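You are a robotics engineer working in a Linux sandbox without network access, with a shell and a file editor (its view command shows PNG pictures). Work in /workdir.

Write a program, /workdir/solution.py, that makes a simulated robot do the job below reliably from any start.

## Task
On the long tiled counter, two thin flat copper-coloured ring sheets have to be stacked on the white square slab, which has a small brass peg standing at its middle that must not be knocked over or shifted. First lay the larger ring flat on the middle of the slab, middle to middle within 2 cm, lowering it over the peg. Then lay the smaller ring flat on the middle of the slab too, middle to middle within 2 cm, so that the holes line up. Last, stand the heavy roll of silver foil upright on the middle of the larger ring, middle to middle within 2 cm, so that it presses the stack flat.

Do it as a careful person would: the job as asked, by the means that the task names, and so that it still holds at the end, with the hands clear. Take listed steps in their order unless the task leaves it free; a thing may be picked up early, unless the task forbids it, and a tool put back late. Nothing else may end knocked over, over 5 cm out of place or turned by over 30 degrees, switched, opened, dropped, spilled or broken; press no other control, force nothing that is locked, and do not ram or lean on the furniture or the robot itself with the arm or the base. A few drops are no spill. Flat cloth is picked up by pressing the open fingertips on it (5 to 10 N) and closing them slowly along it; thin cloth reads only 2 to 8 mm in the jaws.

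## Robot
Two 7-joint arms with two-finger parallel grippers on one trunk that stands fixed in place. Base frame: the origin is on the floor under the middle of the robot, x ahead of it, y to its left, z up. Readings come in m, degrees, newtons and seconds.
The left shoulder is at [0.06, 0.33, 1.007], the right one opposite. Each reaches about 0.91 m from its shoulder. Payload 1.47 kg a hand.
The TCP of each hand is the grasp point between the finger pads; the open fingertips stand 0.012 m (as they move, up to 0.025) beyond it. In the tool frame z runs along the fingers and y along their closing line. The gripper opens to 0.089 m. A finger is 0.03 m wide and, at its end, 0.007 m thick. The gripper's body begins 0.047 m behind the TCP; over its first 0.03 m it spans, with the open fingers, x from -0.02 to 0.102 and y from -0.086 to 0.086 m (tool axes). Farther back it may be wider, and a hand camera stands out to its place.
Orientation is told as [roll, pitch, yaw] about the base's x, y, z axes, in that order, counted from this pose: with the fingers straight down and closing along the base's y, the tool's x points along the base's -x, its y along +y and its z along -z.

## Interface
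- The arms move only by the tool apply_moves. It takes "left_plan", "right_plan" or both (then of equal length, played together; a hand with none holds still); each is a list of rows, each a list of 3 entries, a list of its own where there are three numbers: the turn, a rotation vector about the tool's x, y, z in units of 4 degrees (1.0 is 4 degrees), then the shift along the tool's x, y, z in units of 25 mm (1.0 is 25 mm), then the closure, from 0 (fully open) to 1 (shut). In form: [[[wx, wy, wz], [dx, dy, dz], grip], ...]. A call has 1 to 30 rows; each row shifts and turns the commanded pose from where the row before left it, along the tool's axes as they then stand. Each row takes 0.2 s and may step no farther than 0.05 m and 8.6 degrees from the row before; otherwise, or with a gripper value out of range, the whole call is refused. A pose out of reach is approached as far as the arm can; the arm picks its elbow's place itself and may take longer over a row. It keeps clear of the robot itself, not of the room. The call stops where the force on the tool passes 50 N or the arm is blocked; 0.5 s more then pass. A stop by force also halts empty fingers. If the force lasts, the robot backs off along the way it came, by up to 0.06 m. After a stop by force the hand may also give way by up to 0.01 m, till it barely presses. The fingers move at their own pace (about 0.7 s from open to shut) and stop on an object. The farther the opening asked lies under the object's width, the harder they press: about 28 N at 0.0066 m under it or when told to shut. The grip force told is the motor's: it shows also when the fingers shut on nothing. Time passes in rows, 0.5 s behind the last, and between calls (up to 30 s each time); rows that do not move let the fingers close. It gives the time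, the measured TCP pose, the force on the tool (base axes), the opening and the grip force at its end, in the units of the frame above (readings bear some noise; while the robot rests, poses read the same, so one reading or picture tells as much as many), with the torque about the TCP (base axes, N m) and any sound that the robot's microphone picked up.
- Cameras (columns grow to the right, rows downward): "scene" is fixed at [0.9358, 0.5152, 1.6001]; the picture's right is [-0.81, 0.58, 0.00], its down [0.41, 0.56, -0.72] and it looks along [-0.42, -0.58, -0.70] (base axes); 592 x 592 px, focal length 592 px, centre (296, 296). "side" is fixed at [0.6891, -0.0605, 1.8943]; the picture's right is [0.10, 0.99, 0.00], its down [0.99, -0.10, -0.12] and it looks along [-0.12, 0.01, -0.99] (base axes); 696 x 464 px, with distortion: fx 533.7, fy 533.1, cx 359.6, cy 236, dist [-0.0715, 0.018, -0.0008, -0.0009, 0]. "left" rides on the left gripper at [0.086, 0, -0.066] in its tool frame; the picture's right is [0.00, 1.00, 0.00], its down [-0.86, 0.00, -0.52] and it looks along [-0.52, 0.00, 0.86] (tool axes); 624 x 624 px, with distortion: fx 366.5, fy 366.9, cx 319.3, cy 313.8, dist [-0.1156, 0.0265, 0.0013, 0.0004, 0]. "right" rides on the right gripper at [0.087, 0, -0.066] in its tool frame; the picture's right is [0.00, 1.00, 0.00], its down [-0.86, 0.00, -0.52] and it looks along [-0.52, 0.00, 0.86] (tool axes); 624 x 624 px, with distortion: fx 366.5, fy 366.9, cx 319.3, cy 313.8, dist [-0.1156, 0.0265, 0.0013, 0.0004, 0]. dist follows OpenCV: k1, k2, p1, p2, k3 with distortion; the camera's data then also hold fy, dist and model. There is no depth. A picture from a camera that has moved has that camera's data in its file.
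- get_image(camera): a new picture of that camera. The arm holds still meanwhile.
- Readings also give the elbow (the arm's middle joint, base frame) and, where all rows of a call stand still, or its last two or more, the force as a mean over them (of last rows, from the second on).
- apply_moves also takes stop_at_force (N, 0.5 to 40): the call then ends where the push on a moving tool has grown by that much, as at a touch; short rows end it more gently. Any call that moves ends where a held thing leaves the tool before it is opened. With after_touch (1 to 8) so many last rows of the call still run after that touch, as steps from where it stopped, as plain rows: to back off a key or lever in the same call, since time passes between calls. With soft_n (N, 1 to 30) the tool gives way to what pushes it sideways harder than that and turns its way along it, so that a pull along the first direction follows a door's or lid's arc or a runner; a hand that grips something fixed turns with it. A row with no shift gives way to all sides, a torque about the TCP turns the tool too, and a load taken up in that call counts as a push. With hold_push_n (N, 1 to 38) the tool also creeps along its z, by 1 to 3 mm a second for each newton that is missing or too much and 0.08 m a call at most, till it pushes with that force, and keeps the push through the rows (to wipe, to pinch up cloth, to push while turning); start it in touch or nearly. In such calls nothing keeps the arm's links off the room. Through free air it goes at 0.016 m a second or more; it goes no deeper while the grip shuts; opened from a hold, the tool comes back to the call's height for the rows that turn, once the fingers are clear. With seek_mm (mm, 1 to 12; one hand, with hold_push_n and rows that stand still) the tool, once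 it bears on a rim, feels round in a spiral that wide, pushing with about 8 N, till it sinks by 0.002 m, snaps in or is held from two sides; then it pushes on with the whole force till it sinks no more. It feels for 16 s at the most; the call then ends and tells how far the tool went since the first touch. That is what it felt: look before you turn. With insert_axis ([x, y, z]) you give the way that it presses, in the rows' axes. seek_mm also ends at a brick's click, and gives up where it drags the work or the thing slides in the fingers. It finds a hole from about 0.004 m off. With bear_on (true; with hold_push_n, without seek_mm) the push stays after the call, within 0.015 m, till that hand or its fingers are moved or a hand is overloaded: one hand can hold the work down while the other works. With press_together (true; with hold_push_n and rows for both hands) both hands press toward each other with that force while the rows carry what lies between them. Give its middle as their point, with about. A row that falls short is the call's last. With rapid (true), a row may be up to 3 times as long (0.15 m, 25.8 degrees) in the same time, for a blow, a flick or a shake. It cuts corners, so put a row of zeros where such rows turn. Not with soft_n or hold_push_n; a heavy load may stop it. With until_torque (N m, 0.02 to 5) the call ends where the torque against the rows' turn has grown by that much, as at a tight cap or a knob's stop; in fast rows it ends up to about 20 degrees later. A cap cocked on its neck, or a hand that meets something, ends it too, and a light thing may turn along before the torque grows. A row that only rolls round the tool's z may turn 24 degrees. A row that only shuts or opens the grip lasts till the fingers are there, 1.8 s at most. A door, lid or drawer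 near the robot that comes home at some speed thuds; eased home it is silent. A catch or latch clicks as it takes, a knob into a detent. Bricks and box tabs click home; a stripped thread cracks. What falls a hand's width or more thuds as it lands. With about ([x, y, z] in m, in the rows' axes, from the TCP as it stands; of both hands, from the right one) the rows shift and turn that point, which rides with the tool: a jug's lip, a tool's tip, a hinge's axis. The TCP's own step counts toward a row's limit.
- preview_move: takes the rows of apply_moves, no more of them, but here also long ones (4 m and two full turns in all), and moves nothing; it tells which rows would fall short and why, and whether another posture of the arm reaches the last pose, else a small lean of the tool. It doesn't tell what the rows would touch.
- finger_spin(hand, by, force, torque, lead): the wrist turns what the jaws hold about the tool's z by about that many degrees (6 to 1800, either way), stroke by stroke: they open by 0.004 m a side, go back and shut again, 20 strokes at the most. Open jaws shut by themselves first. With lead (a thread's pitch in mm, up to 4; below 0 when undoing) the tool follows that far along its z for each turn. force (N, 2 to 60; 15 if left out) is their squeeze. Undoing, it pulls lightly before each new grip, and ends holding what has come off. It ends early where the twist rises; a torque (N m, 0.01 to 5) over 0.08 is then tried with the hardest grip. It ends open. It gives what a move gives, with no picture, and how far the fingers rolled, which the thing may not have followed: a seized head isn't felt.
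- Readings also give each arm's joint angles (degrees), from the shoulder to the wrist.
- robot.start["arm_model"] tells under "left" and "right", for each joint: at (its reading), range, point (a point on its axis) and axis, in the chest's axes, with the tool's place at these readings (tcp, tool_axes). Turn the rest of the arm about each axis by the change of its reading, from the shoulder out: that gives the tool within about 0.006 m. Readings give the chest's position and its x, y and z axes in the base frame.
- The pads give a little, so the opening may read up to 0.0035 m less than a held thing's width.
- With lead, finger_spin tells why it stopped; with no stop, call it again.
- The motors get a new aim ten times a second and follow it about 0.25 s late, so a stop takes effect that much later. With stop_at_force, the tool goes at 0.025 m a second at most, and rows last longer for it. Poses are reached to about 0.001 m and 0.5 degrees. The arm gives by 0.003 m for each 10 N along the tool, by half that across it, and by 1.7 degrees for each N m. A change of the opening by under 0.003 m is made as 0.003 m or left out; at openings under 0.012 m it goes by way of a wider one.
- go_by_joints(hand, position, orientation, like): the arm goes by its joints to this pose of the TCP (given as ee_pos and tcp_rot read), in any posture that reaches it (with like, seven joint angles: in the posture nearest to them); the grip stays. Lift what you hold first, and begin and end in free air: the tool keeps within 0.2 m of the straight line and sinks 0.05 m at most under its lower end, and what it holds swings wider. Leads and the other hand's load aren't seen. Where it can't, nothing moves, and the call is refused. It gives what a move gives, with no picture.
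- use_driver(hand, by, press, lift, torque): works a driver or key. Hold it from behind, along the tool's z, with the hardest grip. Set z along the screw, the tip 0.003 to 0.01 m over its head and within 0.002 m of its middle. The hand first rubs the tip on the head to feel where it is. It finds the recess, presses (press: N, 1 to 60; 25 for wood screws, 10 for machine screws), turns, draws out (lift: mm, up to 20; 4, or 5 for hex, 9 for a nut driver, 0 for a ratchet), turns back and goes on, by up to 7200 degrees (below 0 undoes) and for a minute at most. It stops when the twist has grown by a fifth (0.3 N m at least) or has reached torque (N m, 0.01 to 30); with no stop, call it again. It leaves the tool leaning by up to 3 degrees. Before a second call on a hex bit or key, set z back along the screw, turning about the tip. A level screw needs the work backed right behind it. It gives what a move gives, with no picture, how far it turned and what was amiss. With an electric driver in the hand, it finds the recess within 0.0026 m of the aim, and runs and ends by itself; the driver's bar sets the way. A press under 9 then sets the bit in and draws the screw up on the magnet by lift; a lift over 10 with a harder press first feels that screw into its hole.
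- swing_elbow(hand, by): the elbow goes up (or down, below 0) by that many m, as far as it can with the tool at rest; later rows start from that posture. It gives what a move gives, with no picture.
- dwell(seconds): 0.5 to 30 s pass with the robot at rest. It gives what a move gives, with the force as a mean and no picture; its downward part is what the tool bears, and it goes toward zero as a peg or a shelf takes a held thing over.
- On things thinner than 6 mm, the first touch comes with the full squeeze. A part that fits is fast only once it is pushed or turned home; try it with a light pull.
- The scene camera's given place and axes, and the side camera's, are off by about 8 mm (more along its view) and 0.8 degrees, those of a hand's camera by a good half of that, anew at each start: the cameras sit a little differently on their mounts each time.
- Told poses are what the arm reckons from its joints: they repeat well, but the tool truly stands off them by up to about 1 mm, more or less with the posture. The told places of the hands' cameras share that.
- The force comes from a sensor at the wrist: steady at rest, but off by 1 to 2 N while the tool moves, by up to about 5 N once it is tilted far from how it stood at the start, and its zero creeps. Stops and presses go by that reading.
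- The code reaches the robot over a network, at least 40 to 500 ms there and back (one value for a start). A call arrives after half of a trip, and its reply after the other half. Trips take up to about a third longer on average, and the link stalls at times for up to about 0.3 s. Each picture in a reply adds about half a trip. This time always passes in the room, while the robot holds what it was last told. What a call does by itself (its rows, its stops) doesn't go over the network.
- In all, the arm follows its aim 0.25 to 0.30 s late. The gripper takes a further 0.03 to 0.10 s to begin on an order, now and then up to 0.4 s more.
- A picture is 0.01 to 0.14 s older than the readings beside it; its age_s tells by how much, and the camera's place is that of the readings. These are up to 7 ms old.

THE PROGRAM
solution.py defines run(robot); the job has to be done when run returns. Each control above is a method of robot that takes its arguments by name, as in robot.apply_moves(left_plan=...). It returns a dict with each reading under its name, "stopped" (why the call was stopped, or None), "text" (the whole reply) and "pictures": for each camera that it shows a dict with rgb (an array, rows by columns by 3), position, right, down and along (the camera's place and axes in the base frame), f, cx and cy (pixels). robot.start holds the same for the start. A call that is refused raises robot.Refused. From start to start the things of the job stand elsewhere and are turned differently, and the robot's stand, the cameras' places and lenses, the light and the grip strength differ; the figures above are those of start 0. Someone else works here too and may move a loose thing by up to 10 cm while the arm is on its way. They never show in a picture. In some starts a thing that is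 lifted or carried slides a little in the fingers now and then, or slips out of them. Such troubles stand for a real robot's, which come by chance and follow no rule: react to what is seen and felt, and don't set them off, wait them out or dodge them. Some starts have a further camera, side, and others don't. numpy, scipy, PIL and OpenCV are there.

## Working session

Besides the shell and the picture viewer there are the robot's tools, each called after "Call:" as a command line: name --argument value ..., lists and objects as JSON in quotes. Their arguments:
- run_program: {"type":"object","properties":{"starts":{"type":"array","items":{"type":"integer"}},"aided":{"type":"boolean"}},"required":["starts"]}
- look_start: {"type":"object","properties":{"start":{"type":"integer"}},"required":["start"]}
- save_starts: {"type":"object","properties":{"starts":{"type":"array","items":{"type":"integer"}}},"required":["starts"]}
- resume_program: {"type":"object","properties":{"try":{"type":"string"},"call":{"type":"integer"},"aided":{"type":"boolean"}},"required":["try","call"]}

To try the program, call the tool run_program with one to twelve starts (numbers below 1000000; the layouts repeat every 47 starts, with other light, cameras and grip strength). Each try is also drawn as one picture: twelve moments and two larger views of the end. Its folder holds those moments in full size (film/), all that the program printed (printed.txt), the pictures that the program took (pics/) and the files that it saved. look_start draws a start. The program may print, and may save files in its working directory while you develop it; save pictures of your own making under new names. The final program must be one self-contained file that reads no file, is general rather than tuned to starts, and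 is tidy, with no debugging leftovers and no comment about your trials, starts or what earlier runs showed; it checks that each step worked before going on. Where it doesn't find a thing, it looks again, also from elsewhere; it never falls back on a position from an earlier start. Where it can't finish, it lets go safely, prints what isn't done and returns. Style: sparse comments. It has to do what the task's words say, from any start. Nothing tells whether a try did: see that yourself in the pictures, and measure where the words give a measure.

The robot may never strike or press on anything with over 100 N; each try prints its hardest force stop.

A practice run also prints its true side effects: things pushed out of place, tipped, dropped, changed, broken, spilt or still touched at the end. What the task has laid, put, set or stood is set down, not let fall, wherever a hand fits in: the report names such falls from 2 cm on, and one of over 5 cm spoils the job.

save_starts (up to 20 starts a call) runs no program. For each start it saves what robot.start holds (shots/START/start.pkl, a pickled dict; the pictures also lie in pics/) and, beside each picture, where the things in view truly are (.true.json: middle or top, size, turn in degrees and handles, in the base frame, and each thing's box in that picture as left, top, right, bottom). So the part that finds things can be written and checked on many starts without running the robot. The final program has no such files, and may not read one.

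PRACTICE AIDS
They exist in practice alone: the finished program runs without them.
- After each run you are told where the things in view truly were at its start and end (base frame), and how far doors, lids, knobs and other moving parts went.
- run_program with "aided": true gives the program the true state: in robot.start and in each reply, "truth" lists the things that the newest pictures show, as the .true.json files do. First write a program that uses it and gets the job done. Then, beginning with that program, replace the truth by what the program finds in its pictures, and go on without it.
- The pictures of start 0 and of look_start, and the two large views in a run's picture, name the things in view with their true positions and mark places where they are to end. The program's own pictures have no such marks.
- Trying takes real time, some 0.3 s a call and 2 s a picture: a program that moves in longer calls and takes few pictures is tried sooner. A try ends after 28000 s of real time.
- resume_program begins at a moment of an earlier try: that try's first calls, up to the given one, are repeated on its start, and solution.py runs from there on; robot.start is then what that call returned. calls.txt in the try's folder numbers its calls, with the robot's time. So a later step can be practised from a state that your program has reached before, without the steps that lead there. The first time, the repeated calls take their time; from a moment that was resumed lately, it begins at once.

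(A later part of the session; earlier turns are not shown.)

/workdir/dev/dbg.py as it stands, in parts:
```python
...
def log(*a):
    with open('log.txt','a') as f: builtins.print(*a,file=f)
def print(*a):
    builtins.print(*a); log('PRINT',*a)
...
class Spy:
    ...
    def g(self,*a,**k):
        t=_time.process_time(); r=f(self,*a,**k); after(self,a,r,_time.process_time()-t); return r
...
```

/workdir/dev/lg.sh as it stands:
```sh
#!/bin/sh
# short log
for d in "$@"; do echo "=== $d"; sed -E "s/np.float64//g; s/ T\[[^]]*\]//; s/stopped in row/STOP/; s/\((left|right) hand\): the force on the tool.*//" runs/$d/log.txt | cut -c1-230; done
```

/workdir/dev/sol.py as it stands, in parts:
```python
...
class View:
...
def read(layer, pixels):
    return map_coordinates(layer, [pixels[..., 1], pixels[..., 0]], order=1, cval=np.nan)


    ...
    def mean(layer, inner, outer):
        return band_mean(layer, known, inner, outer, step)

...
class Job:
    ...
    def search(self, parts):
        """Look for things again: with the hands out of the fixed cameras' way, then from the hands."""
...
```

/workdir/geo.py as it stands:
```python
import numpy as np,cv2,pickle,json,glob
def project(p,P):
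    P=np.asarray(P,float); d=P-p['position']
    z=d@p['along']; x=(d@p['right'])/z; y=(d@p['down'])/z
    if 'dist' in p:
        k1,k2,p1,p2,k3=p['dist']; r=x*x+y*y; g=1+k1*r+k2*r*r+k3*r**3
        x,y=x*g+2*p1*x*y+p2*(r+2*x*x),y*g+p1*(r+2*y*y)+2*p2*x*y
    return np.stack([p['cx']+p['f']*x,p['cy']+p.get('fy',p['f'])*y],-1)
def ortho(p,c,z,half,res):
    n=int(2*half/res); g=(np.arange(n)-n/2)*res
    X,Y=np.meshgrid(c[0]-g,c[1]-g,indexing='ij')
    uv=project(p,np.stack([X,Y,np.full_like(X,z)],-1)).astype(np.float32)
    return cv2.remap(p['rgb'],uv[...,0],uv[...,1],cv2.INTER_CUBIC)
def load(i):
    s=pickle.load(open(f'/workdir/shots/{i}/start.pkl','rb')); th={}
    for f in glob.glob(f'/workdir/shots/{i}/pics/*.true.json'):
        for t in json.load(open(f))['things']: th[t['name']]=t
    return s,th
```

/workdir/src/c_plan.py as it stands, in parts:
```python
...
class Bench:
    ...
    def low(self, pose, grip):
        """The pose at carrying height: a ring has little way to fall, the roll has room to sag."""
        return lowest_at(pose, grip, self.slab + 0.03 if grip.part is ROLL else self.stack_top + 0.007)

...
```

View /workdir/runs/029_start17/film.png

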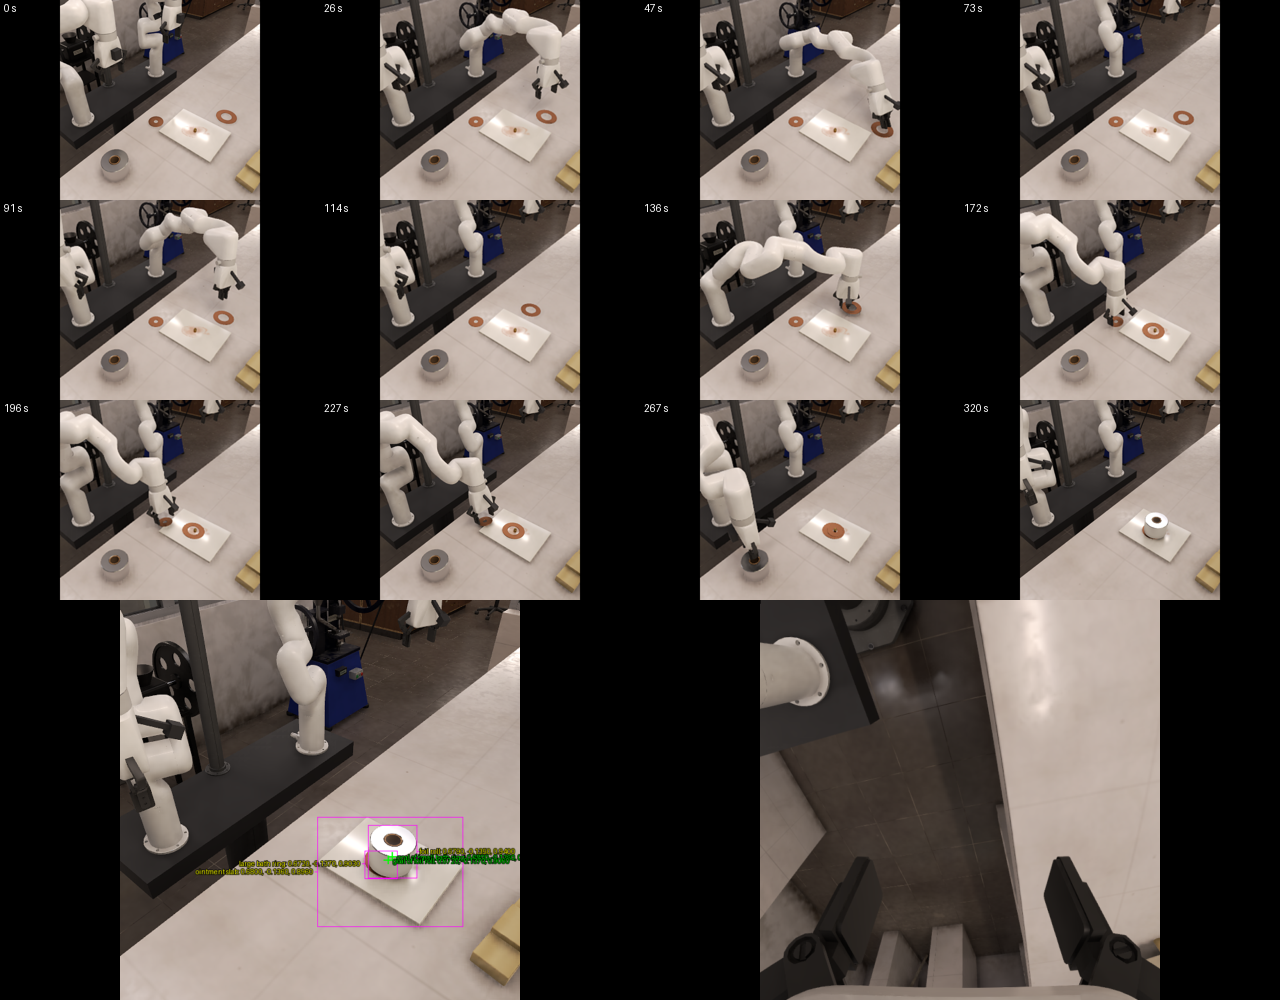

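Call:
run_program --starts '[26,29,30,32,34,35,36,37,38,39,40,41]' --aided true

```text
start 26: the program ran to its end; ended at 187 s after 98 calls; force stops 0; side effects: none; picture: runs/030_start26/film.png
truly, at the start (base frame, m): large bath ring middle [0.753, 0.143, 0.891], turned 176.0 degrees; ointment slab middle [0.68, -0.079, 0.896], turned -90.0 degrees; small bath ring middle [0.826, -0.33, 0.891], turned -135.0 degrees; foil roll middle [0.503, -0.324, 0.922], turned 142.0 degrees; brass weight middle [0.68, -0.079, 0.912], turned 180.0 degrees
truly, at the end (base frame, m): large bath ring middle [0.672, -0.077, 0.903], turned 164.0 degrees; ointment slab middle [0.68, -0.079, 0.896], turned -90.0 degrees; small bath ring middle [0.679, -0.08, 0.906], turned -46.0 degrees; foil roll middle [0.681, -0.082, 0.94], turned 133.0 degrees; brass weight middle [0.68, -0.079, 0.912], turned 180.0 degrees
small ring: it has been moved
Both rings and the roll are stacked over the peg.

start 29: the program ran to its end; ended at 236 s after 119 calls; force stops 0; side effects: none; picture: runs/030_start29/film.png
truly, at the start (base frame, m): large bath ring middle [0.811, 0.454, 0.891], turned 105.0 degrees; ointment slab middle [0.73, 0.237, 0.896], turned -90.0 degrees; small bath ring middle [0.786, -0.016, 0.891], turned 54.0 degrees; foil roll middle [0.597, -0.08, 0.922], turned -21.0 degrees; brass weight middle [0.73, 0.237, 0.912], turned 180.0 degrees
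truly, at the end (base frame, m): large bath ring middle [0.723, 0.239, 0.903], turned 64.0 degrees; ointment slab middle [0.73, 0.237, 0.896], turned -90.0 degrees; small bath ring middle [0.731, 0.236, 0.906], turned 145.0 degrees; foil roll middle [0.731, 0.234, 0.94], turned -4.0 degrees; brass weight middle [0.73, 0.237, 0.912], turned 180.0 degrees
large ring: it slipped out of the fingers
Both rings and the roll are stacked over the peg.

start 30: the program ran to its end; ended at 267 s after 146 calls; force stops 0; side effects: none; picture: runs/030_start30/film.png
truly, at the start (base frame, m): large bath ring middle [0.835, 0.34, 0.891], turned -124.0 degrees; ointment slab middle [0.68, 0.1, 0.896], turned -90.0 degrees; small bath ring middle [0.75, -0.115, 0.891], turned 111.0 degrees; foil roll middle [0.484, -0.284, 0.922], turned 129.0 degrees; brass weight middle [0.68, 0.1, 0.912], turned 180.0 degrees
truly, at the end (base frame, m): large bath ring middle [0.673, 0.103, 0.903], turned -148.0 degrees; ointment slab middle [0.68, 0.1, 0.896], turned -90.0 degrees; small bath ring middle [0.681, 0.1, 0.906], turned -109.0 degrees; foil roll middle [0.681, 0.1, 0.94], turned 138.0 degrees; brass weight middle [0.68, 0.1, 0.912], turned 180.0 degrees
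large ring: it has been moved
small ring: it slipped out of the fingers
Both rings and the roll are stacked over the peg.

start 32: the program ran to its end; ended at 183 s after 94 calls; force stops 0; side effects: none; picture: runs/030_start32/film.png
truly, at the start (base frame, m): large bath ring middle [0.755, 0.196, 0.891], turned -87.0 degrees; ointment slab middle [0.68, -0.092, 0.896], turned -90.0 degrees; small bath ring middle [0.719, -0.302, 0.891], turned -76.0 degrees; foil roll middle [0.647, -0.451, 0.922], turned 68.0 degrees; brass weight middle [0.68, -0.092, 0.912], turned 180.0 degrees
truly, at the end (base frame, m): large bath ring middle [0.674, -0.096, 0.903], turned -95.0 degrees; ointment slab middle [0.68, -0.092, 0.896], turned -90.0 degrees; small bath ring middle [0.68, -0.092, 0.906], turned 3.0 degrees; foil roll middle [0.679, -0.091, 0.94], turned 73.0 degrees; brass weight middle [0.68, -0.092, 0.912], turned -180.0 degrees
large ring: it slipped out of the fingers
foil roll: it has sagged in the fingers
Both rings and the roll are stacked over the peg.

start 34: the program ran to its end; ended at 208 s after 108 calls; force stops 0; side effects: none; picture: runs/030_start34/film.png
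truly, at the start (base frame, m): large bath ring middle [0.617, 0.29, 0.891], turned -70.0 degrees; ointment slab middle [0.68, 0.054, 0.896], turned -90.0 degrees; small bath ring middle [0.776, -0.121, 0.891], turned -158.0 degrees; foil roll middle [0.544, -0.147, 0.922], turned 139.0 degrees; brass weight middle [0.68, 0.054, 0.912], turned 180.0 degrees
truly, at the end (base frame, m): large bath ring middle [0.672, 0.055, 0.903], turned -75.0 degrees; ointment slab middle [0.68, 0.054, 0.896], turned -90.0 degrees; small bath ring middle [0.679, 0.054, 0.906], turned -106.0 degrees; foil roll middle [0.679, 0.052, 0.94], turned 145.0 degrees; brass weight middle [0.68, 0.054, 0.912], turned 180.0 degrees
Both rings and the roll are stacked over the peg.

start 35: the program ran to its end; ended at 185 s after 102 calls; force stops 0; side effects: none; picture: runs/030_start35/film.png
truly, at the start (base frame, m): large bath ring middle [0.755, 0.3, 0.891], turned -86.0 degrees; ointment slab middle [0.649, 0.05, 0.896], turned -90.0 degrees; small bath ring middle [0.69, -0.167, 0.891], turned 81.0 degrees; foil roll middle [0.569, -0.329, 0.922], turned 53.0 degrees; brass weight middle [0.649, 0.05, 0.912], turned 180.0 degrees
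truly, at the end (base frame, m): large bath ring middle [0.642, 0.054, 0.903], turned -125.0 degrees; ointment slab middle [0.649, 0.05, 0.896], turned -90.0 degrees; small bath ring middle [0.649, 0.048, 0.906], turned 110.0 degrees; foil roll middle [0.649, 0.051, 0.94], turned 56.0 degrees; brass weight middle [0.649, 0.05, 0.912], turned 180.0 degrees
foil roll: the finger missed the core
foil roll: it has sagged in the fingers
Both rings and the roll are stacked over the peg.

start 36: the program ran to its end; ended at 163 s after 90 calls; force stops 0; side effects: none; picture: runs/030_start36/film.png
truly, at the start (base frame, m): large bath ring middle [0.68, 0.047, 0.891], turned 96.0 degrees; ointment slab middle [0.73, -0.124, 0.896], turned -90.0 degrees; small bath ring middle [0.854, -0.38, 0.891], turned 58.0 degrees; foil roll middle [0.503, -0.367, 0.922], turned -104.0 degrees; brass weight middle [0.73, -0.124, 0.912], turned 180.0 degrees
truly, at the end (base frame, m): large bath ring middle [0.722, -0.126, 0.903], turned 87.0 degrees; ointment slab middle [0.73, -0.124, 0.896], turned -90.0 degrees; small bath ring middle [0.728, -0.124, 0.906], turned 95.0 degrees; foil roll middle [0.728, -0.123, 0.94], turned -81.0 degrees; brass weight middle [0.73, -0.124, 0.912], turned 180.0 degrees
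Both rings and the roll are stacked over the peg.

start 37: the program ran to its end; ended at 211 s after 106 calls; force stops 0; side effects: none; picture: runs/030_start37/film.png
truly, at the start (base frame, m): large bath ring middle [0.653, 0.465, 0.891], turned 135.0 degrees; ointment slab middle [0.68, 0.161, 0.896], turned -90.0 degrees; small bath ring middle [0.66, -0.029, 0.891], turned 180.0 degrees; foil roll middle [0.58, -0.151, 0.922], turned -133.0 degrees; brass weight middle [0.68, 0.161, 0.912], turned 180.0 degrees
truly, at the end (base frame, m): large bath ring middle [0.672, 0.16, 0.903], turned 124.0 degrees; ointment slab middle [0.68, 0.161, 0.896], turned -90.0 degrees; small bath ring middle [0.68, 0.16, 0.906], turned -53.0 degrees; foil roll middle [0.681, 0.16, 0.94], turned -105.0 degrees; brass weight middle [0.68, 0.161, 0.912], turned 180.0 degrees
Both rings and the roll are stacked over the peg.

start 38: the program ran to its end; ended at 158 s after 78 calls; force stops 0; side effects: none; picture: runs/030_start38/film.png
truly, at the start (base frame, m): large bath ring middle [0.727, 0.161, 0.891], turned 31.0 degrees; ointment slab middle [0.68, -0.117, 0.896], turned -90.0 degrees; small bath ring middle [0.634, -0.286, 0.891], turned -36.0 degrees; foil roll middle [0.465, -0.275, 0.922], turned 73.0 degrees; brass weight middle [0.68, -0.117, 0.912], turned 180.0 degrees
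truly, at the end (base frame, m): large bath ring middle [0.673, -0.114, 0.903], turned 19.0 degrees; ointment slab middle [0.68, -0.117, 0.896], turned -90.0 degrees; small bath ring middle [0.68, -0.118, 0.906], turned -37.0 degrees; foil roll middle [0.681, -0.118, 0.94], turned 55.0 degrees; brass weight middle [0.68, -0.117, 0.912], turned 180.0 degrees
Both rings and the roll are stacked over the peg.

start 39: the program ran to its end; ended at 223 s after 112 calls; force stops 0; side effects: none; picture: runs/030_start39/film.png
truly, at the start (base frame, m): large bath ring middle [0.791, 0.334, 0.891], turned 63.0 degrees; ointment slab middle [0.73, 0.153, 0.896], turned -90.0 degrees; small bath ring middle [0.749, -0.149, 0.891], turned 3.0 degrees; foil roll middle [0.538, -0.214, 0.922], turned 124.0 degrees; brass weight middle [0.73, 0.153, 0.912], turned 180.0 degrees
truly, at the end (base frame, m): large bath ring middle [0.724, 0.157, 0.903], turned 33.0 degrees; ointment slab middle [0.73, 0.153, 0.896], turned -90.0 degrees; small bath ring middle [0.731, 0.153, 0.906], turned 83.0 degrees; foil roll middle [0.731, 0.153, 0.94], turned 144.0 degrees; brass weight middle [0.73, 0.153, 0.912], turned 180.0 degrees
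Both rings and the roll are stacked over the peg.

start 40: the program ran to its end; ended at 188 s after 105 calls; force stops 0; side effects: none; picture: runs/030_start40/film.png
truly, at the start (base frame, m): large bath ring middle [0.674, 0.222, 0.891], turned 7.0 degrees; ointment slab middle [0.68, -0.013, 0.896], turned -90.0 degrees; small bath ring middle [0.764, -0.194, 0.891], turned -76.0 degrees; foil roll middle [0.485, -0.312, 0.922], turned -32.0 degrees; brass weight middle [0.68, -0.013, 0.912], turned 180.0 degrees
truly, at the end (base frame, m): large bath ring middle [0.674, -0.01, 0.903], turned 8.0 degrees; ointment slab middle [0.68, -0.013, 0.896], turned -90.0 degrees; small bath ring middle [0.679, -0.012, 0.906], turned -43.0 degrees; foil roll middle [0.68, -0.012, 0.94], turned -22.0 degrees; brass weight middle [0.68, -0.013, 0.912], turned 180.0 degrees
large ring: it has been moved
Both rings and the roll are stacked over the peg.

start 41: the program ran to its end; ended at 234 s after 112 calls; force stops 0; side effects: none; picture: runs/030_start41/film.png
truly, at the start (base frame, m): large bath ring middle [0.675, 0.439, 0.891], turned -67.0 degrees; ointment slab middle [0.68, 0.147, 0.896], turned -90.0 degrees; small bath ring middle [0.727, -0.041, 0.891], turned 85.0 degrees; foil roll middle [0.594, -0.235, 0.922], turned 107.0 degrees; brass weight middle [0.68, 0.147, 0.912], turned -180.0 degrees
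truly, at the end (base frame, m): large bath ring middle [0.672, 0.149, 0.903], turned -95.0 degrees; ointment slab middle [0.68, 0.147, 0.896], turned -90.0 degrees; small bath ring middle [0.68, 0.145, 0.906], turned -156.0 degrees; foil roll middle [0.68, 0.147, 0.94], turned 130.0 degrees; brass weight middle [0.68, 0.147, 0.912], turned -180.0 degrees
Both rings and the roll are stacked over the peg.
```

```bash
cd /workdir; sh dev/lg.sh 030_start35 | grep -A200 "STEP foil" | cut -c1-200 | head -90
```

```text
STEP foil roll ('Grasp', 'right', [540.0, -330.0, 941.8], -90, 0, '') 0.2s
   #50 t97.1 r n10 g p[571.1, -350.9, 1039.9] r[-0.1, 0.1, -90.1] F[0.2, -0.2, -0.5] w0.0887 0.1 j-18,7 
   #51 pic 10 right 
measure foil roll ([568.6, -331.3, 954.8], (0.0), 'err [-0.4, -2.3, 0.3]')
STEP foil roll ('Grasp', 'right', [536.6, -331.2, 941.8], -90, 0, '') 0.2s
   #52 t98.9 r n1 g p[567.5, -352.3, 1040.0] r[0.0, -0.1, -90.2] F[0.0, 0.3, 0.0] w0.0568 0.1 j-19,6 
   #53 t102.3 r n14 g8 p[535.7, -331.7, 987.0] r[0.1, -0.1, -90.1] F[-0.1, -0.2, -0.1] w0.0568 0.1 j-18,0 
   #54 pic 11 right 
measure foil roll ([568.7, -332.4, 954.8], (0.0), 'err [-0.3, -3.4, 0.3]')
   #55 t103.3 r n1 g p[535.9, -333.2, 987.0] r[0.0, -0.1, -90.2] F[-0.1, 0.0, -0.1] w0.0568 0.1 j-18,0 
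   #56 t104.2 r n1 g p[535.9, -333.1, 987.0] r[0.0, -0.1, -90.2] F[-0.3, -0.1, -0.1] w0.0568 0.1 j-18,0 
   #57 t106.1 r n12 g6 p[536.7, -333.0, 974.4] r[0.3, 0.1, -90.1] F[-0.1, 0.4, -0.2] w0.0568 0.0 j-18,1 STOP 6 
PRINT foil roll: the finger missed the core
   #58 t108.3 r n8 g p[535.7, -333.0, 1018.9] r[0.3, 0.1, -90.1] F[0.1, 0.1, -0.1] w0.0568 0.1 j-18,-1 
STEP foil roll ('Grasp', 'right', [540.9, -348.2, 941.8], -60, 0, '') 0.2s
   #59 t110.0 r n4 g p[577.1, -350.9, 1039.8] r[0.0, 0.1, -60.4] F[-0.1, 0.2, -0.2] w0.0887 0.1 j-18,8 
   #60 pic 12 right 
measure foil roll ([569.5, -330.8, 954.8], (0.0), 'err [0.5, -1.8, 0.3]')
STEP foil roll ('Grasp', 'right', [541.8, -346.8, 941.8], -60, 0, '') 0.2s
   #61 t111.8 r n1 g p[578.7, -349.1, 1039.4] r[0.0, 0.1, -60.5] F[-0.1, 0.1, -0.1] w0.0568 0.0 j-18,8 
   #62 t115.2 r n14 g8 p[540.8, -348.4, 986.4] r[0.0, 0.1, -60.5] F[0.0, 0.0, -0.2] w0.0568 0.0 j-18,2 
   #63 pic 13 right 
measure foil roll ([569.7, -331.7, 954.8], (0.0), 'err [0.7, -2.7, 0.3]')
   #64 t116.2 r n1 g p[540.8, -349.2, 986.5] r[0.0, 0.1, -60.5] F[0.0, 0.1, -0.1] w0.0568 0.0 j-18,2 
   #65 t117.0 r n1 g p[541.9, -348.0, 986.4] r[0.0, 0.1, -60.5] F[0.1, 0.2, -0.1] w0.0568 0.0 j-18,2 
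   #66 t120.1 r n12 g6 p[540.9, -348.4, 941.2] r[0.0, 0.1, -60.5] F[-0.2, 0.2, -0.1] w0.0568 0.1 j-18,4 
   #67 t123.3 r n6 g p[541.1, -347.3, 941.6] r[0.2, -0.2, -60.1] F[1.8, 2.8, 1.3] w0.0343 16.0 j-18,4 
   #68 t124.7 r n1 g p[541.0, -347.4, 941.6] r[0.2, -0.2, -60.1] F[1.6, 3.0, 1.1] w0.0343 27.4 j-18,4 
   #69 t126.2 r n4 g p[540.2, -348.4, 982.4] r[-0.3, -0.1, -60.1] F[-0.1, 0.2, -9.5] w0.0343 27.6 j-18,2 
   #70 t129.9 r n7 g5 p[561.5, -280.9, 983.0] r[-0.1, 0.0, -62.6] F[0.1, 0.3, -9.7] w0.0343 27.0 j-13,6 
   #71 pic 14 right {'foil ': ([0.587, -0.268, 0.963], 1)}
held [-2.9, 28.9, -13.0] [ 0. -0. -1.] err [1.5, -2.2, 0.5]
   #72 t133.3 r n7 g5 p[576.9, -230.3, 983.9] r[0.0, 0.0, -64.7] F[-0.1, 0.4, -0.3] w0.0343 0.0 j-9,11 STOP 7 
   #73 pic 15 right {'foil ': ([0.605, -0.216, 0.922], 0)}
held [-2.8, 31.9, 30.9] [ 0.  0. -1.] err [1.9, -3.2, -1.5]
PRINT foil roll: it has sagged in the fingers
   #74 t136.7 r n7 g5 p[577.1, -230.7, 1026.4] r[0.0, 0.0, -64.9] F[-0.2, 0.3, -0.5] w0.0245 0.1 j-9,10 
STEP foil roll ('Grasp', 'right', [576.2, -225.7, 941.8], -79, 0, '') 0.2s
   #75 t137.9 r n2 g p[610.7, -239.2, 1038.6] r[0.0, 0.0, -79.1] F[-0.1, 0.2, 0.0] w0.0887 0.1 j-7,17 
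   #76 pic 16 right 
measure foil roll ([605.1, -217.7, 954.8], (0.0), 'err [0.1, -1.7, 0.3]')
STEP foil roll ('Grasp', 'right', [573.7, -224.2, 941.8], -78, 0, '') 0.2s
   #77 t139.7 r n1 g p[608.4, -237.8, 1038.7] r[0.0, 0.0, -79.0] F[0.0, 0.1, -0.1] w0.0568 0.1 j-7,16 
   #78 t143.1 r n14 g8 p[572.9, -224.6, 986.2] r[0.1, 0.0, -79.0] F[-0.2, -0.1, -0.6] w0.0568 0.1 j-7,10 
   #79 pic 17 right 
measure foil roll ([605.5, -218.0, 954.8], (0.0), 'err [0.5, -2.0, 0.3]')
   #80 t144.2 r n1 g p[573.0, -224.6, 985.7] r[0.0, 0.0, -79.0] F[0.0, 0.2, -0.5] w0.0568 0.1 j-7,10 
   #81 t145.0 r n1 g p[574.0, -224.6, 985.8] r[0.0, 0.0, -79.0] F[0.0, 0.0, -0.4] w0.0568 0.2 j-7,10 
   #82 t148.1 r n12 g6 p[572.8, -224.9, 940.3] r[0.0, 0.0, -79.0] F[0.0, -0.1, -0.6] w0.0568 0.1 j-7,12 
   #83 t151.0 r n6 g p[573.2, -223.8, 941.5] r[0.1, 0.1, -78.5] F[-1.7, 2.3, 2.1] w0.0367 16.6 j-7,12 
   #84 t152.4 r n1 g p[573.2, -224.0, 941.5] r[0.1, 0.2, -78.4] F[-0.6, 2.5, 2.7] w0.0367 27.4 j-7,12 
   #85 t153.9 r n4 g p[572.9, -225.5, 982.1] r[-0.5, 0.2, -78.6] F[-0.2, 0.0, -9.9] w0.0367 28.0 j-7,11 
   #86 t157.5 r n7 g5 p[594.7, -160.7, 982.5] r[-0.1, 0.1, -76.7] F[0.1, 0.2, -9.9] w0.0367 27.2 j-1,18 
   #87 pic 18 right {'foil ': ([0.625, -0.154, 0.963], 1)}
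held [-3.1, 30.4, -13.3] [-0.  0. -1.] err [0.1, -2.7, 0.3]
   #88 t161.2 r n7 g5 p[616.4, -95.9, 981.5] r[0.1, -0.1, -74.8] F[-0.1, -0.1, -9.7] w0.0367 27.5 j6,28 
   #89 pic 19 right {'foil ': ([0.646, -0.089, 0.962], 1)}
held [-3.5, 30.5, -13.2] [-0. -0. -1.] err [0.7, -2.3, 0.3]
   #90 t165.7 r n7 g5 p[639.0, -31.7, 982.1] r[-0.2, 0.2, -72.9] F[-0.1, 0.1, -9.5] w0.0367 27.8 j15,41 
   #91 t166.7 r n2 g p[638.4, -31.1, 997.7] r[-0.2, 0.2, -72.9] F[0.0, 0.1, -10.2] w0.0367 27.4 j15,41 
   #92 pic 20 right {'foil ': ([0.668, -0.022, 0.978], 1)}
held [-3.3, 30.6, -13.0] [ 0. -0. -1.] err [0.6, -3.3, 0.1]
peg True [649.4, 48.1, 922.8] err [0.4, -1.9, 0.3]
   #93 t167.8 r n1 g p[646.4, -28.4, 997.5] r[1.0, -0.1, -67.8] F[-0.1, 0.2, -9.9] w0.0367 27.3 j16,42 
   #94 t169.8 r n7 g p[620.0, 37.3, 997.6] r[0.9, 0.2, -67.8] F[0.3, 0.1, -9.9] w0.0367 27.4 j23,47 
   #95 t170.6 r n1 g p[619.2, 39.0, 999.0] r[0.9, 0.3, -67.8] F[0.1, 0.3, -9.6] w0.0367 28.0 j23,47 
   #96 t174.3 r n18 g7 p[619.7, 38.9, 965.6] r[1.0, 0.1, -67.8] F[0.2, 0.5, -6.9] w0.0364 27.1 j22,45 STOP 15 
   #97 pic 21 right {'foil ': ([0.649, 0.05, 0.941], 0)}
held [-2.4, 30.0, -7.5] [-0. -0. -1.] err [-0.7, -2.0, 0.1]
lower True -0.1 lean 1
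   #98 t177.1 r n4 g p[620.3, 39.5, 965.0] r[0.9, 0.1, -67.8] F[-0.1, 0.2, -0.3] w0.0585 0.0 j22,46 
   #99 t179.4 r n8 g p[619.4, 38.9, 1009.6] r[1.0, 0.2, -67.8] F[-0.1, 0.1, -0.2] w0.0585 0.3 j24,48 
   #100 t180.6 r n2 g p[646.9, 21.7, 1055.8] r[8.9, 1.5, -67.6] F[0.0, 0.1, -0.4] w0.0887 0.1 j20,42 
   #101 pic 22 right {'foil ': ([0.649, 0.051, 0.94], 0)}
STACKED foil roll [-0.8, 0.7, 50.0]
   #102 t184.6 r n16 g p[356.6, -493.9, 1169.4] r[0.3, 0.0, -89.2] F[-0.1, 0.0, -0.8] w0.0887 0.1 j-20,-24 
PRINT Both rings and the roll are stacked over the peg.
```

View /workdir/runs/030_start35/film.png

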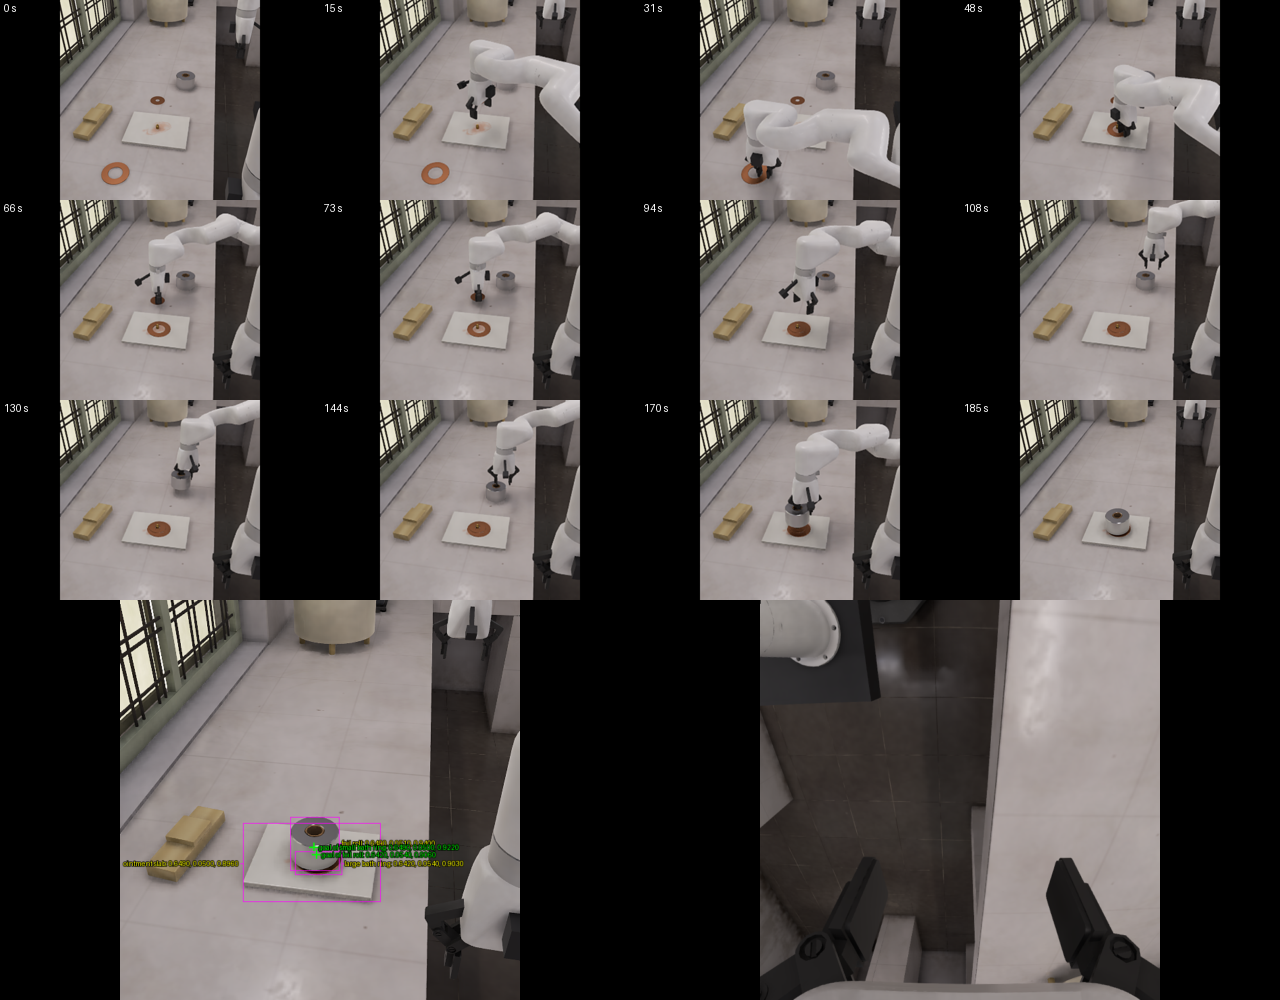

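```bash
cd /workdir; cat > dev/st1.py <<'E'
import re,glob,numpy as np,ast,collections
out=collections.defaultdict(list)
for d in sorted(glob.glob('runs/02[3-9]_*')+glob.glob('runs/03*_*')):
    try: L=open(d+'/log.txt').read().replace('np.float64','').split('\n')
    except: continue
    yaw=None;g=None;h=None
    for l in L:
        m=re.search(r't[\d.]+ (\w) n\d+ g(\S*) p\[.*?\] r(\[.*?\])',l)
        if m: h=m[1];g=m[2];yaw=ast.literal_eval(m[3])[2]
        m=re.match(r'measure (\w+) \w+ .*err (\[.*?\])',l)
        if m and g=='8':
            e=np.array(ast.literal_eval(m[2]));c,s=np.cos(np.radians(yaw)),np.sin(np.radians(yaw))
            if np.hypot(*e[:2])<8: out[m[1]].append((-(e[0]*c+e[1]*s),-e[0]*s+e[1]*c,e[2],d[5:],h))
for k,v in out.items():
    a=np.array([x[:3] for x in v]);print(k,len(a),'mean',a.mean(0).round(2),'sd',a.std(0).round(2))
    for x in sorted(v,key=lambda x:-np.hypot(x[0],x[1]))[:6]: print('   ',np.round(x[:3],1),x[3:])
E
python3 dev/st1.py; grep -h PRINT runs/02[39]_*/log.txt runs/03*_*/log.txt | sort | uniq -c | sort -rn
```

```text
large 89 mean [ 0.21 -0.36  0.63] sd [0.78 1.16 0.48]
    [-1.7 -3.4  1. ] ('023_start17', 'r')
    [-1.4 -3.3  1.1] ('029_start17', 'r')
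    [-1.5 -3.2  1.2] ('023_start17', 'r')
    [ 0.5 -2.8  0.9] ('026_start19', 'r')
    [ 0.7 -2.7  0.9] ('026_start19', 'r')
    [ 0.6 -2.7  1. ] ('027_start19', 'r')
small 109 mean [-0.29 -0.16  0.35] sd [1.28 1.24 0.7 ]
    [-3.4 -3.1 -1.4] ('027_start19', 'r')
    [-4.3  1.3  0.2] ('023_start12', 'r')
    [-0.9  3.5 -0.6] ('030_start32', 'r')
    [-0.7 -3.3 -0.3] ('029_start17', 'r')
    [-2.8 -1.7 -0.7] ('027_start19', 'r')
    [-0.2 -3.2 -1.1] ('029_start17', 'r')
foil 65 mean [-0.22 -0.18  1.04] sd [1.37 1.32 0.46]
    [ 1.9 -4.8  1.1] ('023_start14', 'r')
    [-0.4 -4.5  1. ] ('023_start14', 'r')
    [ 3.1 -2.8  1.1] ('023_start14', 'r')
    [ 4.1 -0.5  0.6] ('023_start14', 'r')
    [-3.4 -0.3  0.3] ('030_start35', 'r')
    [-2.8  1.7 -0. ] ('030_start32', 'r')
     31 PRINT Both rings and the roll are stacked over the peg.
     24 PRINT foil roll: the right arm did not get there: out of reach
      9 PRINT small ring: it slipped out of the fingers
      9 PRINT large ring: it slipped out of the fingers
      6 PRINT large ring: it has been moved
      3 PRINT foil roll: it has sagged in the fingers
      2 PRINT small ring: it has been moved
      1 PRINT foil roll: the finger missed the core
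      1 PRINT foil roll: it has been moved
      1 PRINT foil roll: it did not go down over the peg
      1 PRINT Not stacked: foil roll
```

```bash
cd /workdir; ls -d runs/*start46; for d in $(ls -d runs/*start46); do sh dev/lg.sh $(basename $d) | grep -E "STEP|PRINT|measure|survey|small" | cut -c1-220 | head -30; done; cat dev/p1.py
```

```text
runs/021_start46
   #3 pic 0 left {'large': ([0.92, 0.207, 0.891], 0), 'ointm': ([0.73, 0.01, 0.896], 0), 'small': ([0.885, -0.196, 0.891], 0), 'foil ': ([0.527, -0.067, 0.922], 0), 'brass': ([0.73, 0.01, 0.912], 0), 'woode': ([1.015, 0.
survey 0.8882676242233195 0 {'small ring': ([884.3, -199.7, 891.3], 'err [-0.7, -3.7, -1.2]'), 'foil roll': ([528.0, -68.0, 953.3], 'err [1.0, -1.0, -1.2]'), 'peg': ([729.5, 10.8, 921.3], 'err [-0.5, 0.8, -1.2]'), 'large
STEP large ring ('Drag', 'left', [915.3, 209.3, 916.5], -188, 45, [739.0, 200.3, 916.5]) 0.2s
measure large ring ([920.0, 206.9, 892.1], (0.0), 'err [0.0, -0.1, -0.4]')
STEP large ring ('Drag', 'left', [914.0, 207.7, 917.6], -188, 43, [740.0, 200.3, 917.6]) 0.2s
measure large ring None
measure large ring ([1003.3, 222.1, 891.4], (0.0), 'err [0.3, 0.1, -1.1]')
PRINT large ring: it has been moved
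STEP large ring None 0.1s
measure large ring ([1003.5, 222.5, 891.7], (0.0), 'err [0.5, 0.5, -0.8]')
STEP large ring None 0.1s
PRINT large ring: no hand can get at it
STEP large ring None 0.1s
measure large ring ([1003.4, 222.1, 891.6], (0.0), 'err [0.4, 0.1, -0.9]')
STEP large ring None 0.1s
PRINT large ring: no hand can get at it
STEP large ring None 0.1s
measure large ring ([1003.4, 222.3, 892.0], (0.0), 'err [0.4, 0.3, -0.5]')
STEP large ring None 0.1s
PRINT large ring: no hand can get at it
PRINT Not stacked: large ring, small ring, foil roll
import sys,time; sys.path[:0]=['/workdir','/workdir/dev']
from sol import *
from geo import load
import multiprocessing as mp
NM={LARGE:'large bath ring',SMALL:'small bath ring',ROLL:'foil roll',PEG:'brass weight'}
ZT={LARGE:.893,SMALL:.893,ROLL:.955,PEG:.923}
def one(a):
    st,seed=a
    s,th=load(st); b=Bench(); b.counter=0.89
    b.places={p:Place(at_height(th[NM[p]]['centre'],ZT[p]),UP) for p in NM}
    for c in('scene','left','right'): b.note_bare(View(s['pictures'][c]))
    rng=np.random.default_rng(st*100+seed); line=f'{st:2d}/{seed} '; t0=time.time(); bad=False
    for part in PARTS:
        if seed:
            for _ in range(100):
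                q=b.places[part].top+heading(rng.uniform(0,360))*rng.uniform(0.04,0.1)
                if b.gap(at_height(q,0.89)+circle(24)*part.outer,part)>0.01 and q[0]>0.47 and min(norm(flat(q-x)) for x in SHOULDERS.values())<0.88:
                    b.places[part]=Place(q,UP); break
        line+='| '+part.name[0].upper()+': '
        for k in range(4):
            step=b.next_step(part)
            if step is None: line+='NONE '+str(b.places[part].top.round(2))+str(b.places[ROLL].top.round(2)); bad=True; break
            if isinstance(step,Drag):
                d=step; way=d.end.at-d.pose.at; line+=f'drag{d.hand[0]}({tilt_of(d.pose.up):.0f},{norm(way)*100:.0f}cm) '
                b.places[part]=Place(b.places[part].top+way-unit(way)*(0.014 if part is LARGE else 0.005),UP)
            elif isinstance(step,Relay):
                g,pose=step,step.end; q=pose.points(g.grip.top); line+=f'relay{g.hand[0]}({q[0]:.2f},{q[1]:.2f}) '; b.places[part]=Place(q,UP)
            else:
                g=step; d,r=b.delivery(g.hand,g.grip,g.pose)
                line+=f'{g.hand[0]} sp{azimuth(g.hand,b.places[part].top)-g.pose.yaw:.0f}'+(f' pl{tilt_of(g.pose.up):.0f}' if g.pose.up[2]<0.999 else '')+f' dy{d.over.yaw-g.pose.yaw:.0f}'+(f' LEAN{d.lean}' if d.lean else '')+(' NOROUTE' if r is None else ' via' if len(r)>1 else '')+' '
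                bad|=r is None
                break
        b.stack.append(part); b.places[part]=Place(at_height(b.peg,b.stack_top),UP)
    return ('BAD ' if bad else '')+line+f' {time.time()-t0:.0f}s'
if __name__=='__main__':
    seeds=eval(sys.argv[1])
    for l in mp.Pool(2).imap(one,[(st,k) for k in seeds for st in range(47)]): print(l,flush=True)
```

```bash
cd /workdir; cat > dev/st2.py <<'E'
import re,glob,numpy as np,ast
seen=set()
for d in sorted(glob.glob('runs/0[123]*_*')):
    try: L=open(d+'/log.txt').read().replace('np.float64','').split('\n')
    except: continue
    last={};tcp={};low=set()
    for l in L:
        m=re.search(r't[\d.]+ (\w) n\d+ g(\S*) p(\[.*?\])',l)
        if m:
            p=np.array(ast.literal_eval(m[3]))/1000
            for k,v in last.items():
                if np.hypot(*(p[:2]-v[:2]))<0.06 and p[2]<(0.96 if k=='foil ' else 0.915): low.add(k)
        m=re.search(r'pic \d+ \w+ (\{.*\})',l)
        if m:
            for k,(c,t) in ast.literal_eval(m[1]).items():
                c=np.array(c)
                if k in last and k not in low and np.hypot(*(c-last[k])[:2])>0.015 and abs(c[2]-last[k][2])<0.002:
                    key=(d.split('_')[1],k)
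                    if key not in seen:
                        seen.add(key); r=lambda c:min(np.hypot(c[0]-.06,c[1]-y) for y in(.33,-.33))
                        print(d[5:],k,last[k][:2],c[:2],f'{np.hypot(*(c-last[k])[:2]):.3f} r {r(last[k]):.3f}->{r(c):.3f}')
                last[k]=c
E
python3 dev/st2.py; python3 - <<'E'
import sys; sys.path[:0]=['/workdir','/workdir/dev']
from geo import load
import numpy as np
r=lambda c:min(np.hypot(c[0]-.06,c[1]-y) for y in(.33,-.33))
for n in('large bath ring','small bath ring','foil roll'):
    print(n,np.sort([r(load(s)[1][n]['centre']) for s in range(47)])[-12:].round(3))
E
```

```text
017_start1 small [ 0.766 -0.289] [ 0.723 -0.281] 0.044 r 0.707->0.665
017_start22 small [ 0.467 -0.129] [ 0.541 -0.18 ] 0.090 r 0.454->0.504
017_start9 small [0.699 0.006] [0.666 0.017] 0.035 r 0.716->0.682
018_start0 small [ 0.798 -0.204] [ 0.724 -0.199] 0.074 r 0.749->0.677
018_start10 small [ 0.692 -0.202] [ 0.688 -0.149] 0.053 r 0.645->0.654
018_start10 ointm [0.68  0.021] [0.701 0.098] 0.080 r 0.693->0.682
018_start10 brass [0.68  0.021] [0.701 0.098] 0.080 r 0.693->0.682
018_start13 large [0.807 0.401] [0.713 0.403] 0.094 r 0.750->0.657
018_start25 large [0.806 0.428] [0.903 0.413] 0.098 r 0.752->0.847
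018_start25 small [0.71  0.049] [0.684 0.058] 0.028 r 0.708->0.681
018_start27 large [0.458 0.327] [0.47  0.394] 0.068 r 0.398->0.415
020_start33 large [0.561 0.095] [0.587 0.145] 0.056 r 0.553->0.559
020_start33 small [ 0.914 -0.254] [ 0.732 -0.415] 0.243 r 0.857->0.677
021_start28 large [0.929 0.304] [0.778 0.298] 0.151 r 0.869->0.719
021_start28 small [ 0.824 -0.087] [ 0.871 -0.122] 0.059 r 0.802->0.837
021_start46 large [0.92  0.207] [1.003 0.222] 0.084 r 0.869->0.949
023_start11 small [ 0.766 -0.249] [ 0.728 -0.259] 0.039 r 0.711->0.672
023_start12 large [0.82  0.182] [0.774 0.195] 0.048 r 0.774->0.727
023_start12 small [ 0.728 -0.305] [ 0.672 -0.329] 0.061 r 0.668->0.612
023_start14 large [0.698 0.248] [0.715 0.322] 0.076 r 0.643->0.655
023_start14 small [ 0.793 -0.238] [ 0.724 -0.281] 0.081 r 0.739->0.666
023_start15 large [0.757 0.338] [0.788 0.379] 0.051 r 0.697->0.730
023_start17 large [0.743 0.056] [0.78  0.089] 0.050 r 0.736->0.759
023_start18 large [0.882 0.424] [0.774 0.422] 0.108 r 0.827->0.720
023_start18 small [ 0.71  -0.002] [0.664 0.018] 0.050 r 0.728->0.680
023_start19 small [ 0.876 -0.302] [ 0.725 -0.299] 0.151 r 0.816->0.666
023_start2 small [ 0.773 -0.108] [ 0.583 -0.097] 0.190 r 0.747->0.573
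023_start2 foil  [ 0.694 -0.258] [ 0.642 -0.331] 0.090 r 0.638->0.582
023_start3 small [ 0.724 -0.096] [ 0.65  -0.029] 0.100 r 0.704->0.662
023_start6 small [ 0.739 -0.002] [ 0.64  -0.005] 0.099 r 0.754->0.665
026_start11 large [0.704 0.194] [0.619 0.19 ] 0.085 r 0.658->0.576
026_start6 brass [0.68  0.172] [0.609 0.179] 0.071 r 0.640->0.569
026_start7 large [0.483 0.113] [0.552 0.093] 0.072 r 0.475->0.546
028_start7 small [ 0.637 -0.328] [ 0.587 -0.344] 0.052 r 0.577->0.527
030_start26 small [ 0.826 -0.33 ] [ 0.847 -0.424] 0.096 r 0.766->0.793
030_start29 large [0.811 0.454] [0.77 0.46] 0.041 r 0.761->0.722
030_start29 small [ 0.786 -0.016] [0.683 0.06 ] 0.128 r 0.791->0.679
030_start30 large [0.835 0.34 ] [0.873 0.274] 0.076 r 0.775->0.815
030_start30 small [ 0.75  -0.115] [ 0.605 -0.08 ] 0.149 r 0.723->0.600
030_start34 small [ 0.776 -0.121] [ 0.703 -0.12 ] 0.073 r 0.746->0.676
030_start36 small [ 0.854 -0.38 ] [ 0.721 -0.378] 0.133 r 0.796->0.663
030_start39 small [ 0.749 -0.149] [ 0.604 -0.08 ] 0.161 r 0.712->0.599
030_start40 large [0.674 0.222] [0.625 0.212] 0.050 r 0.623->0.577
030_start40 small [ 0.764 -0.194] [ 0.723 -0.197] 0.041 r 0.717->0.676
030_start41 small [ 0.727 -0.041] [ 0.642 -0.024] 0.087 r 0.727->0.658
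large bath ring [0.718 0.731 0.736 0.736 0.75  0.752 0.761 0.774 0.775 0.827 0.869 0.869]
small bath ring [0.746 0.747 0.749 0.754 0.766 0.77  0.791 0.796 0.802 0.816 0.836 0.857]
foil roll [0.57  0.576 0.592 0.599 0.6   0.619 0.621 0.637 0.638 0.639 0.648 0.654]
```

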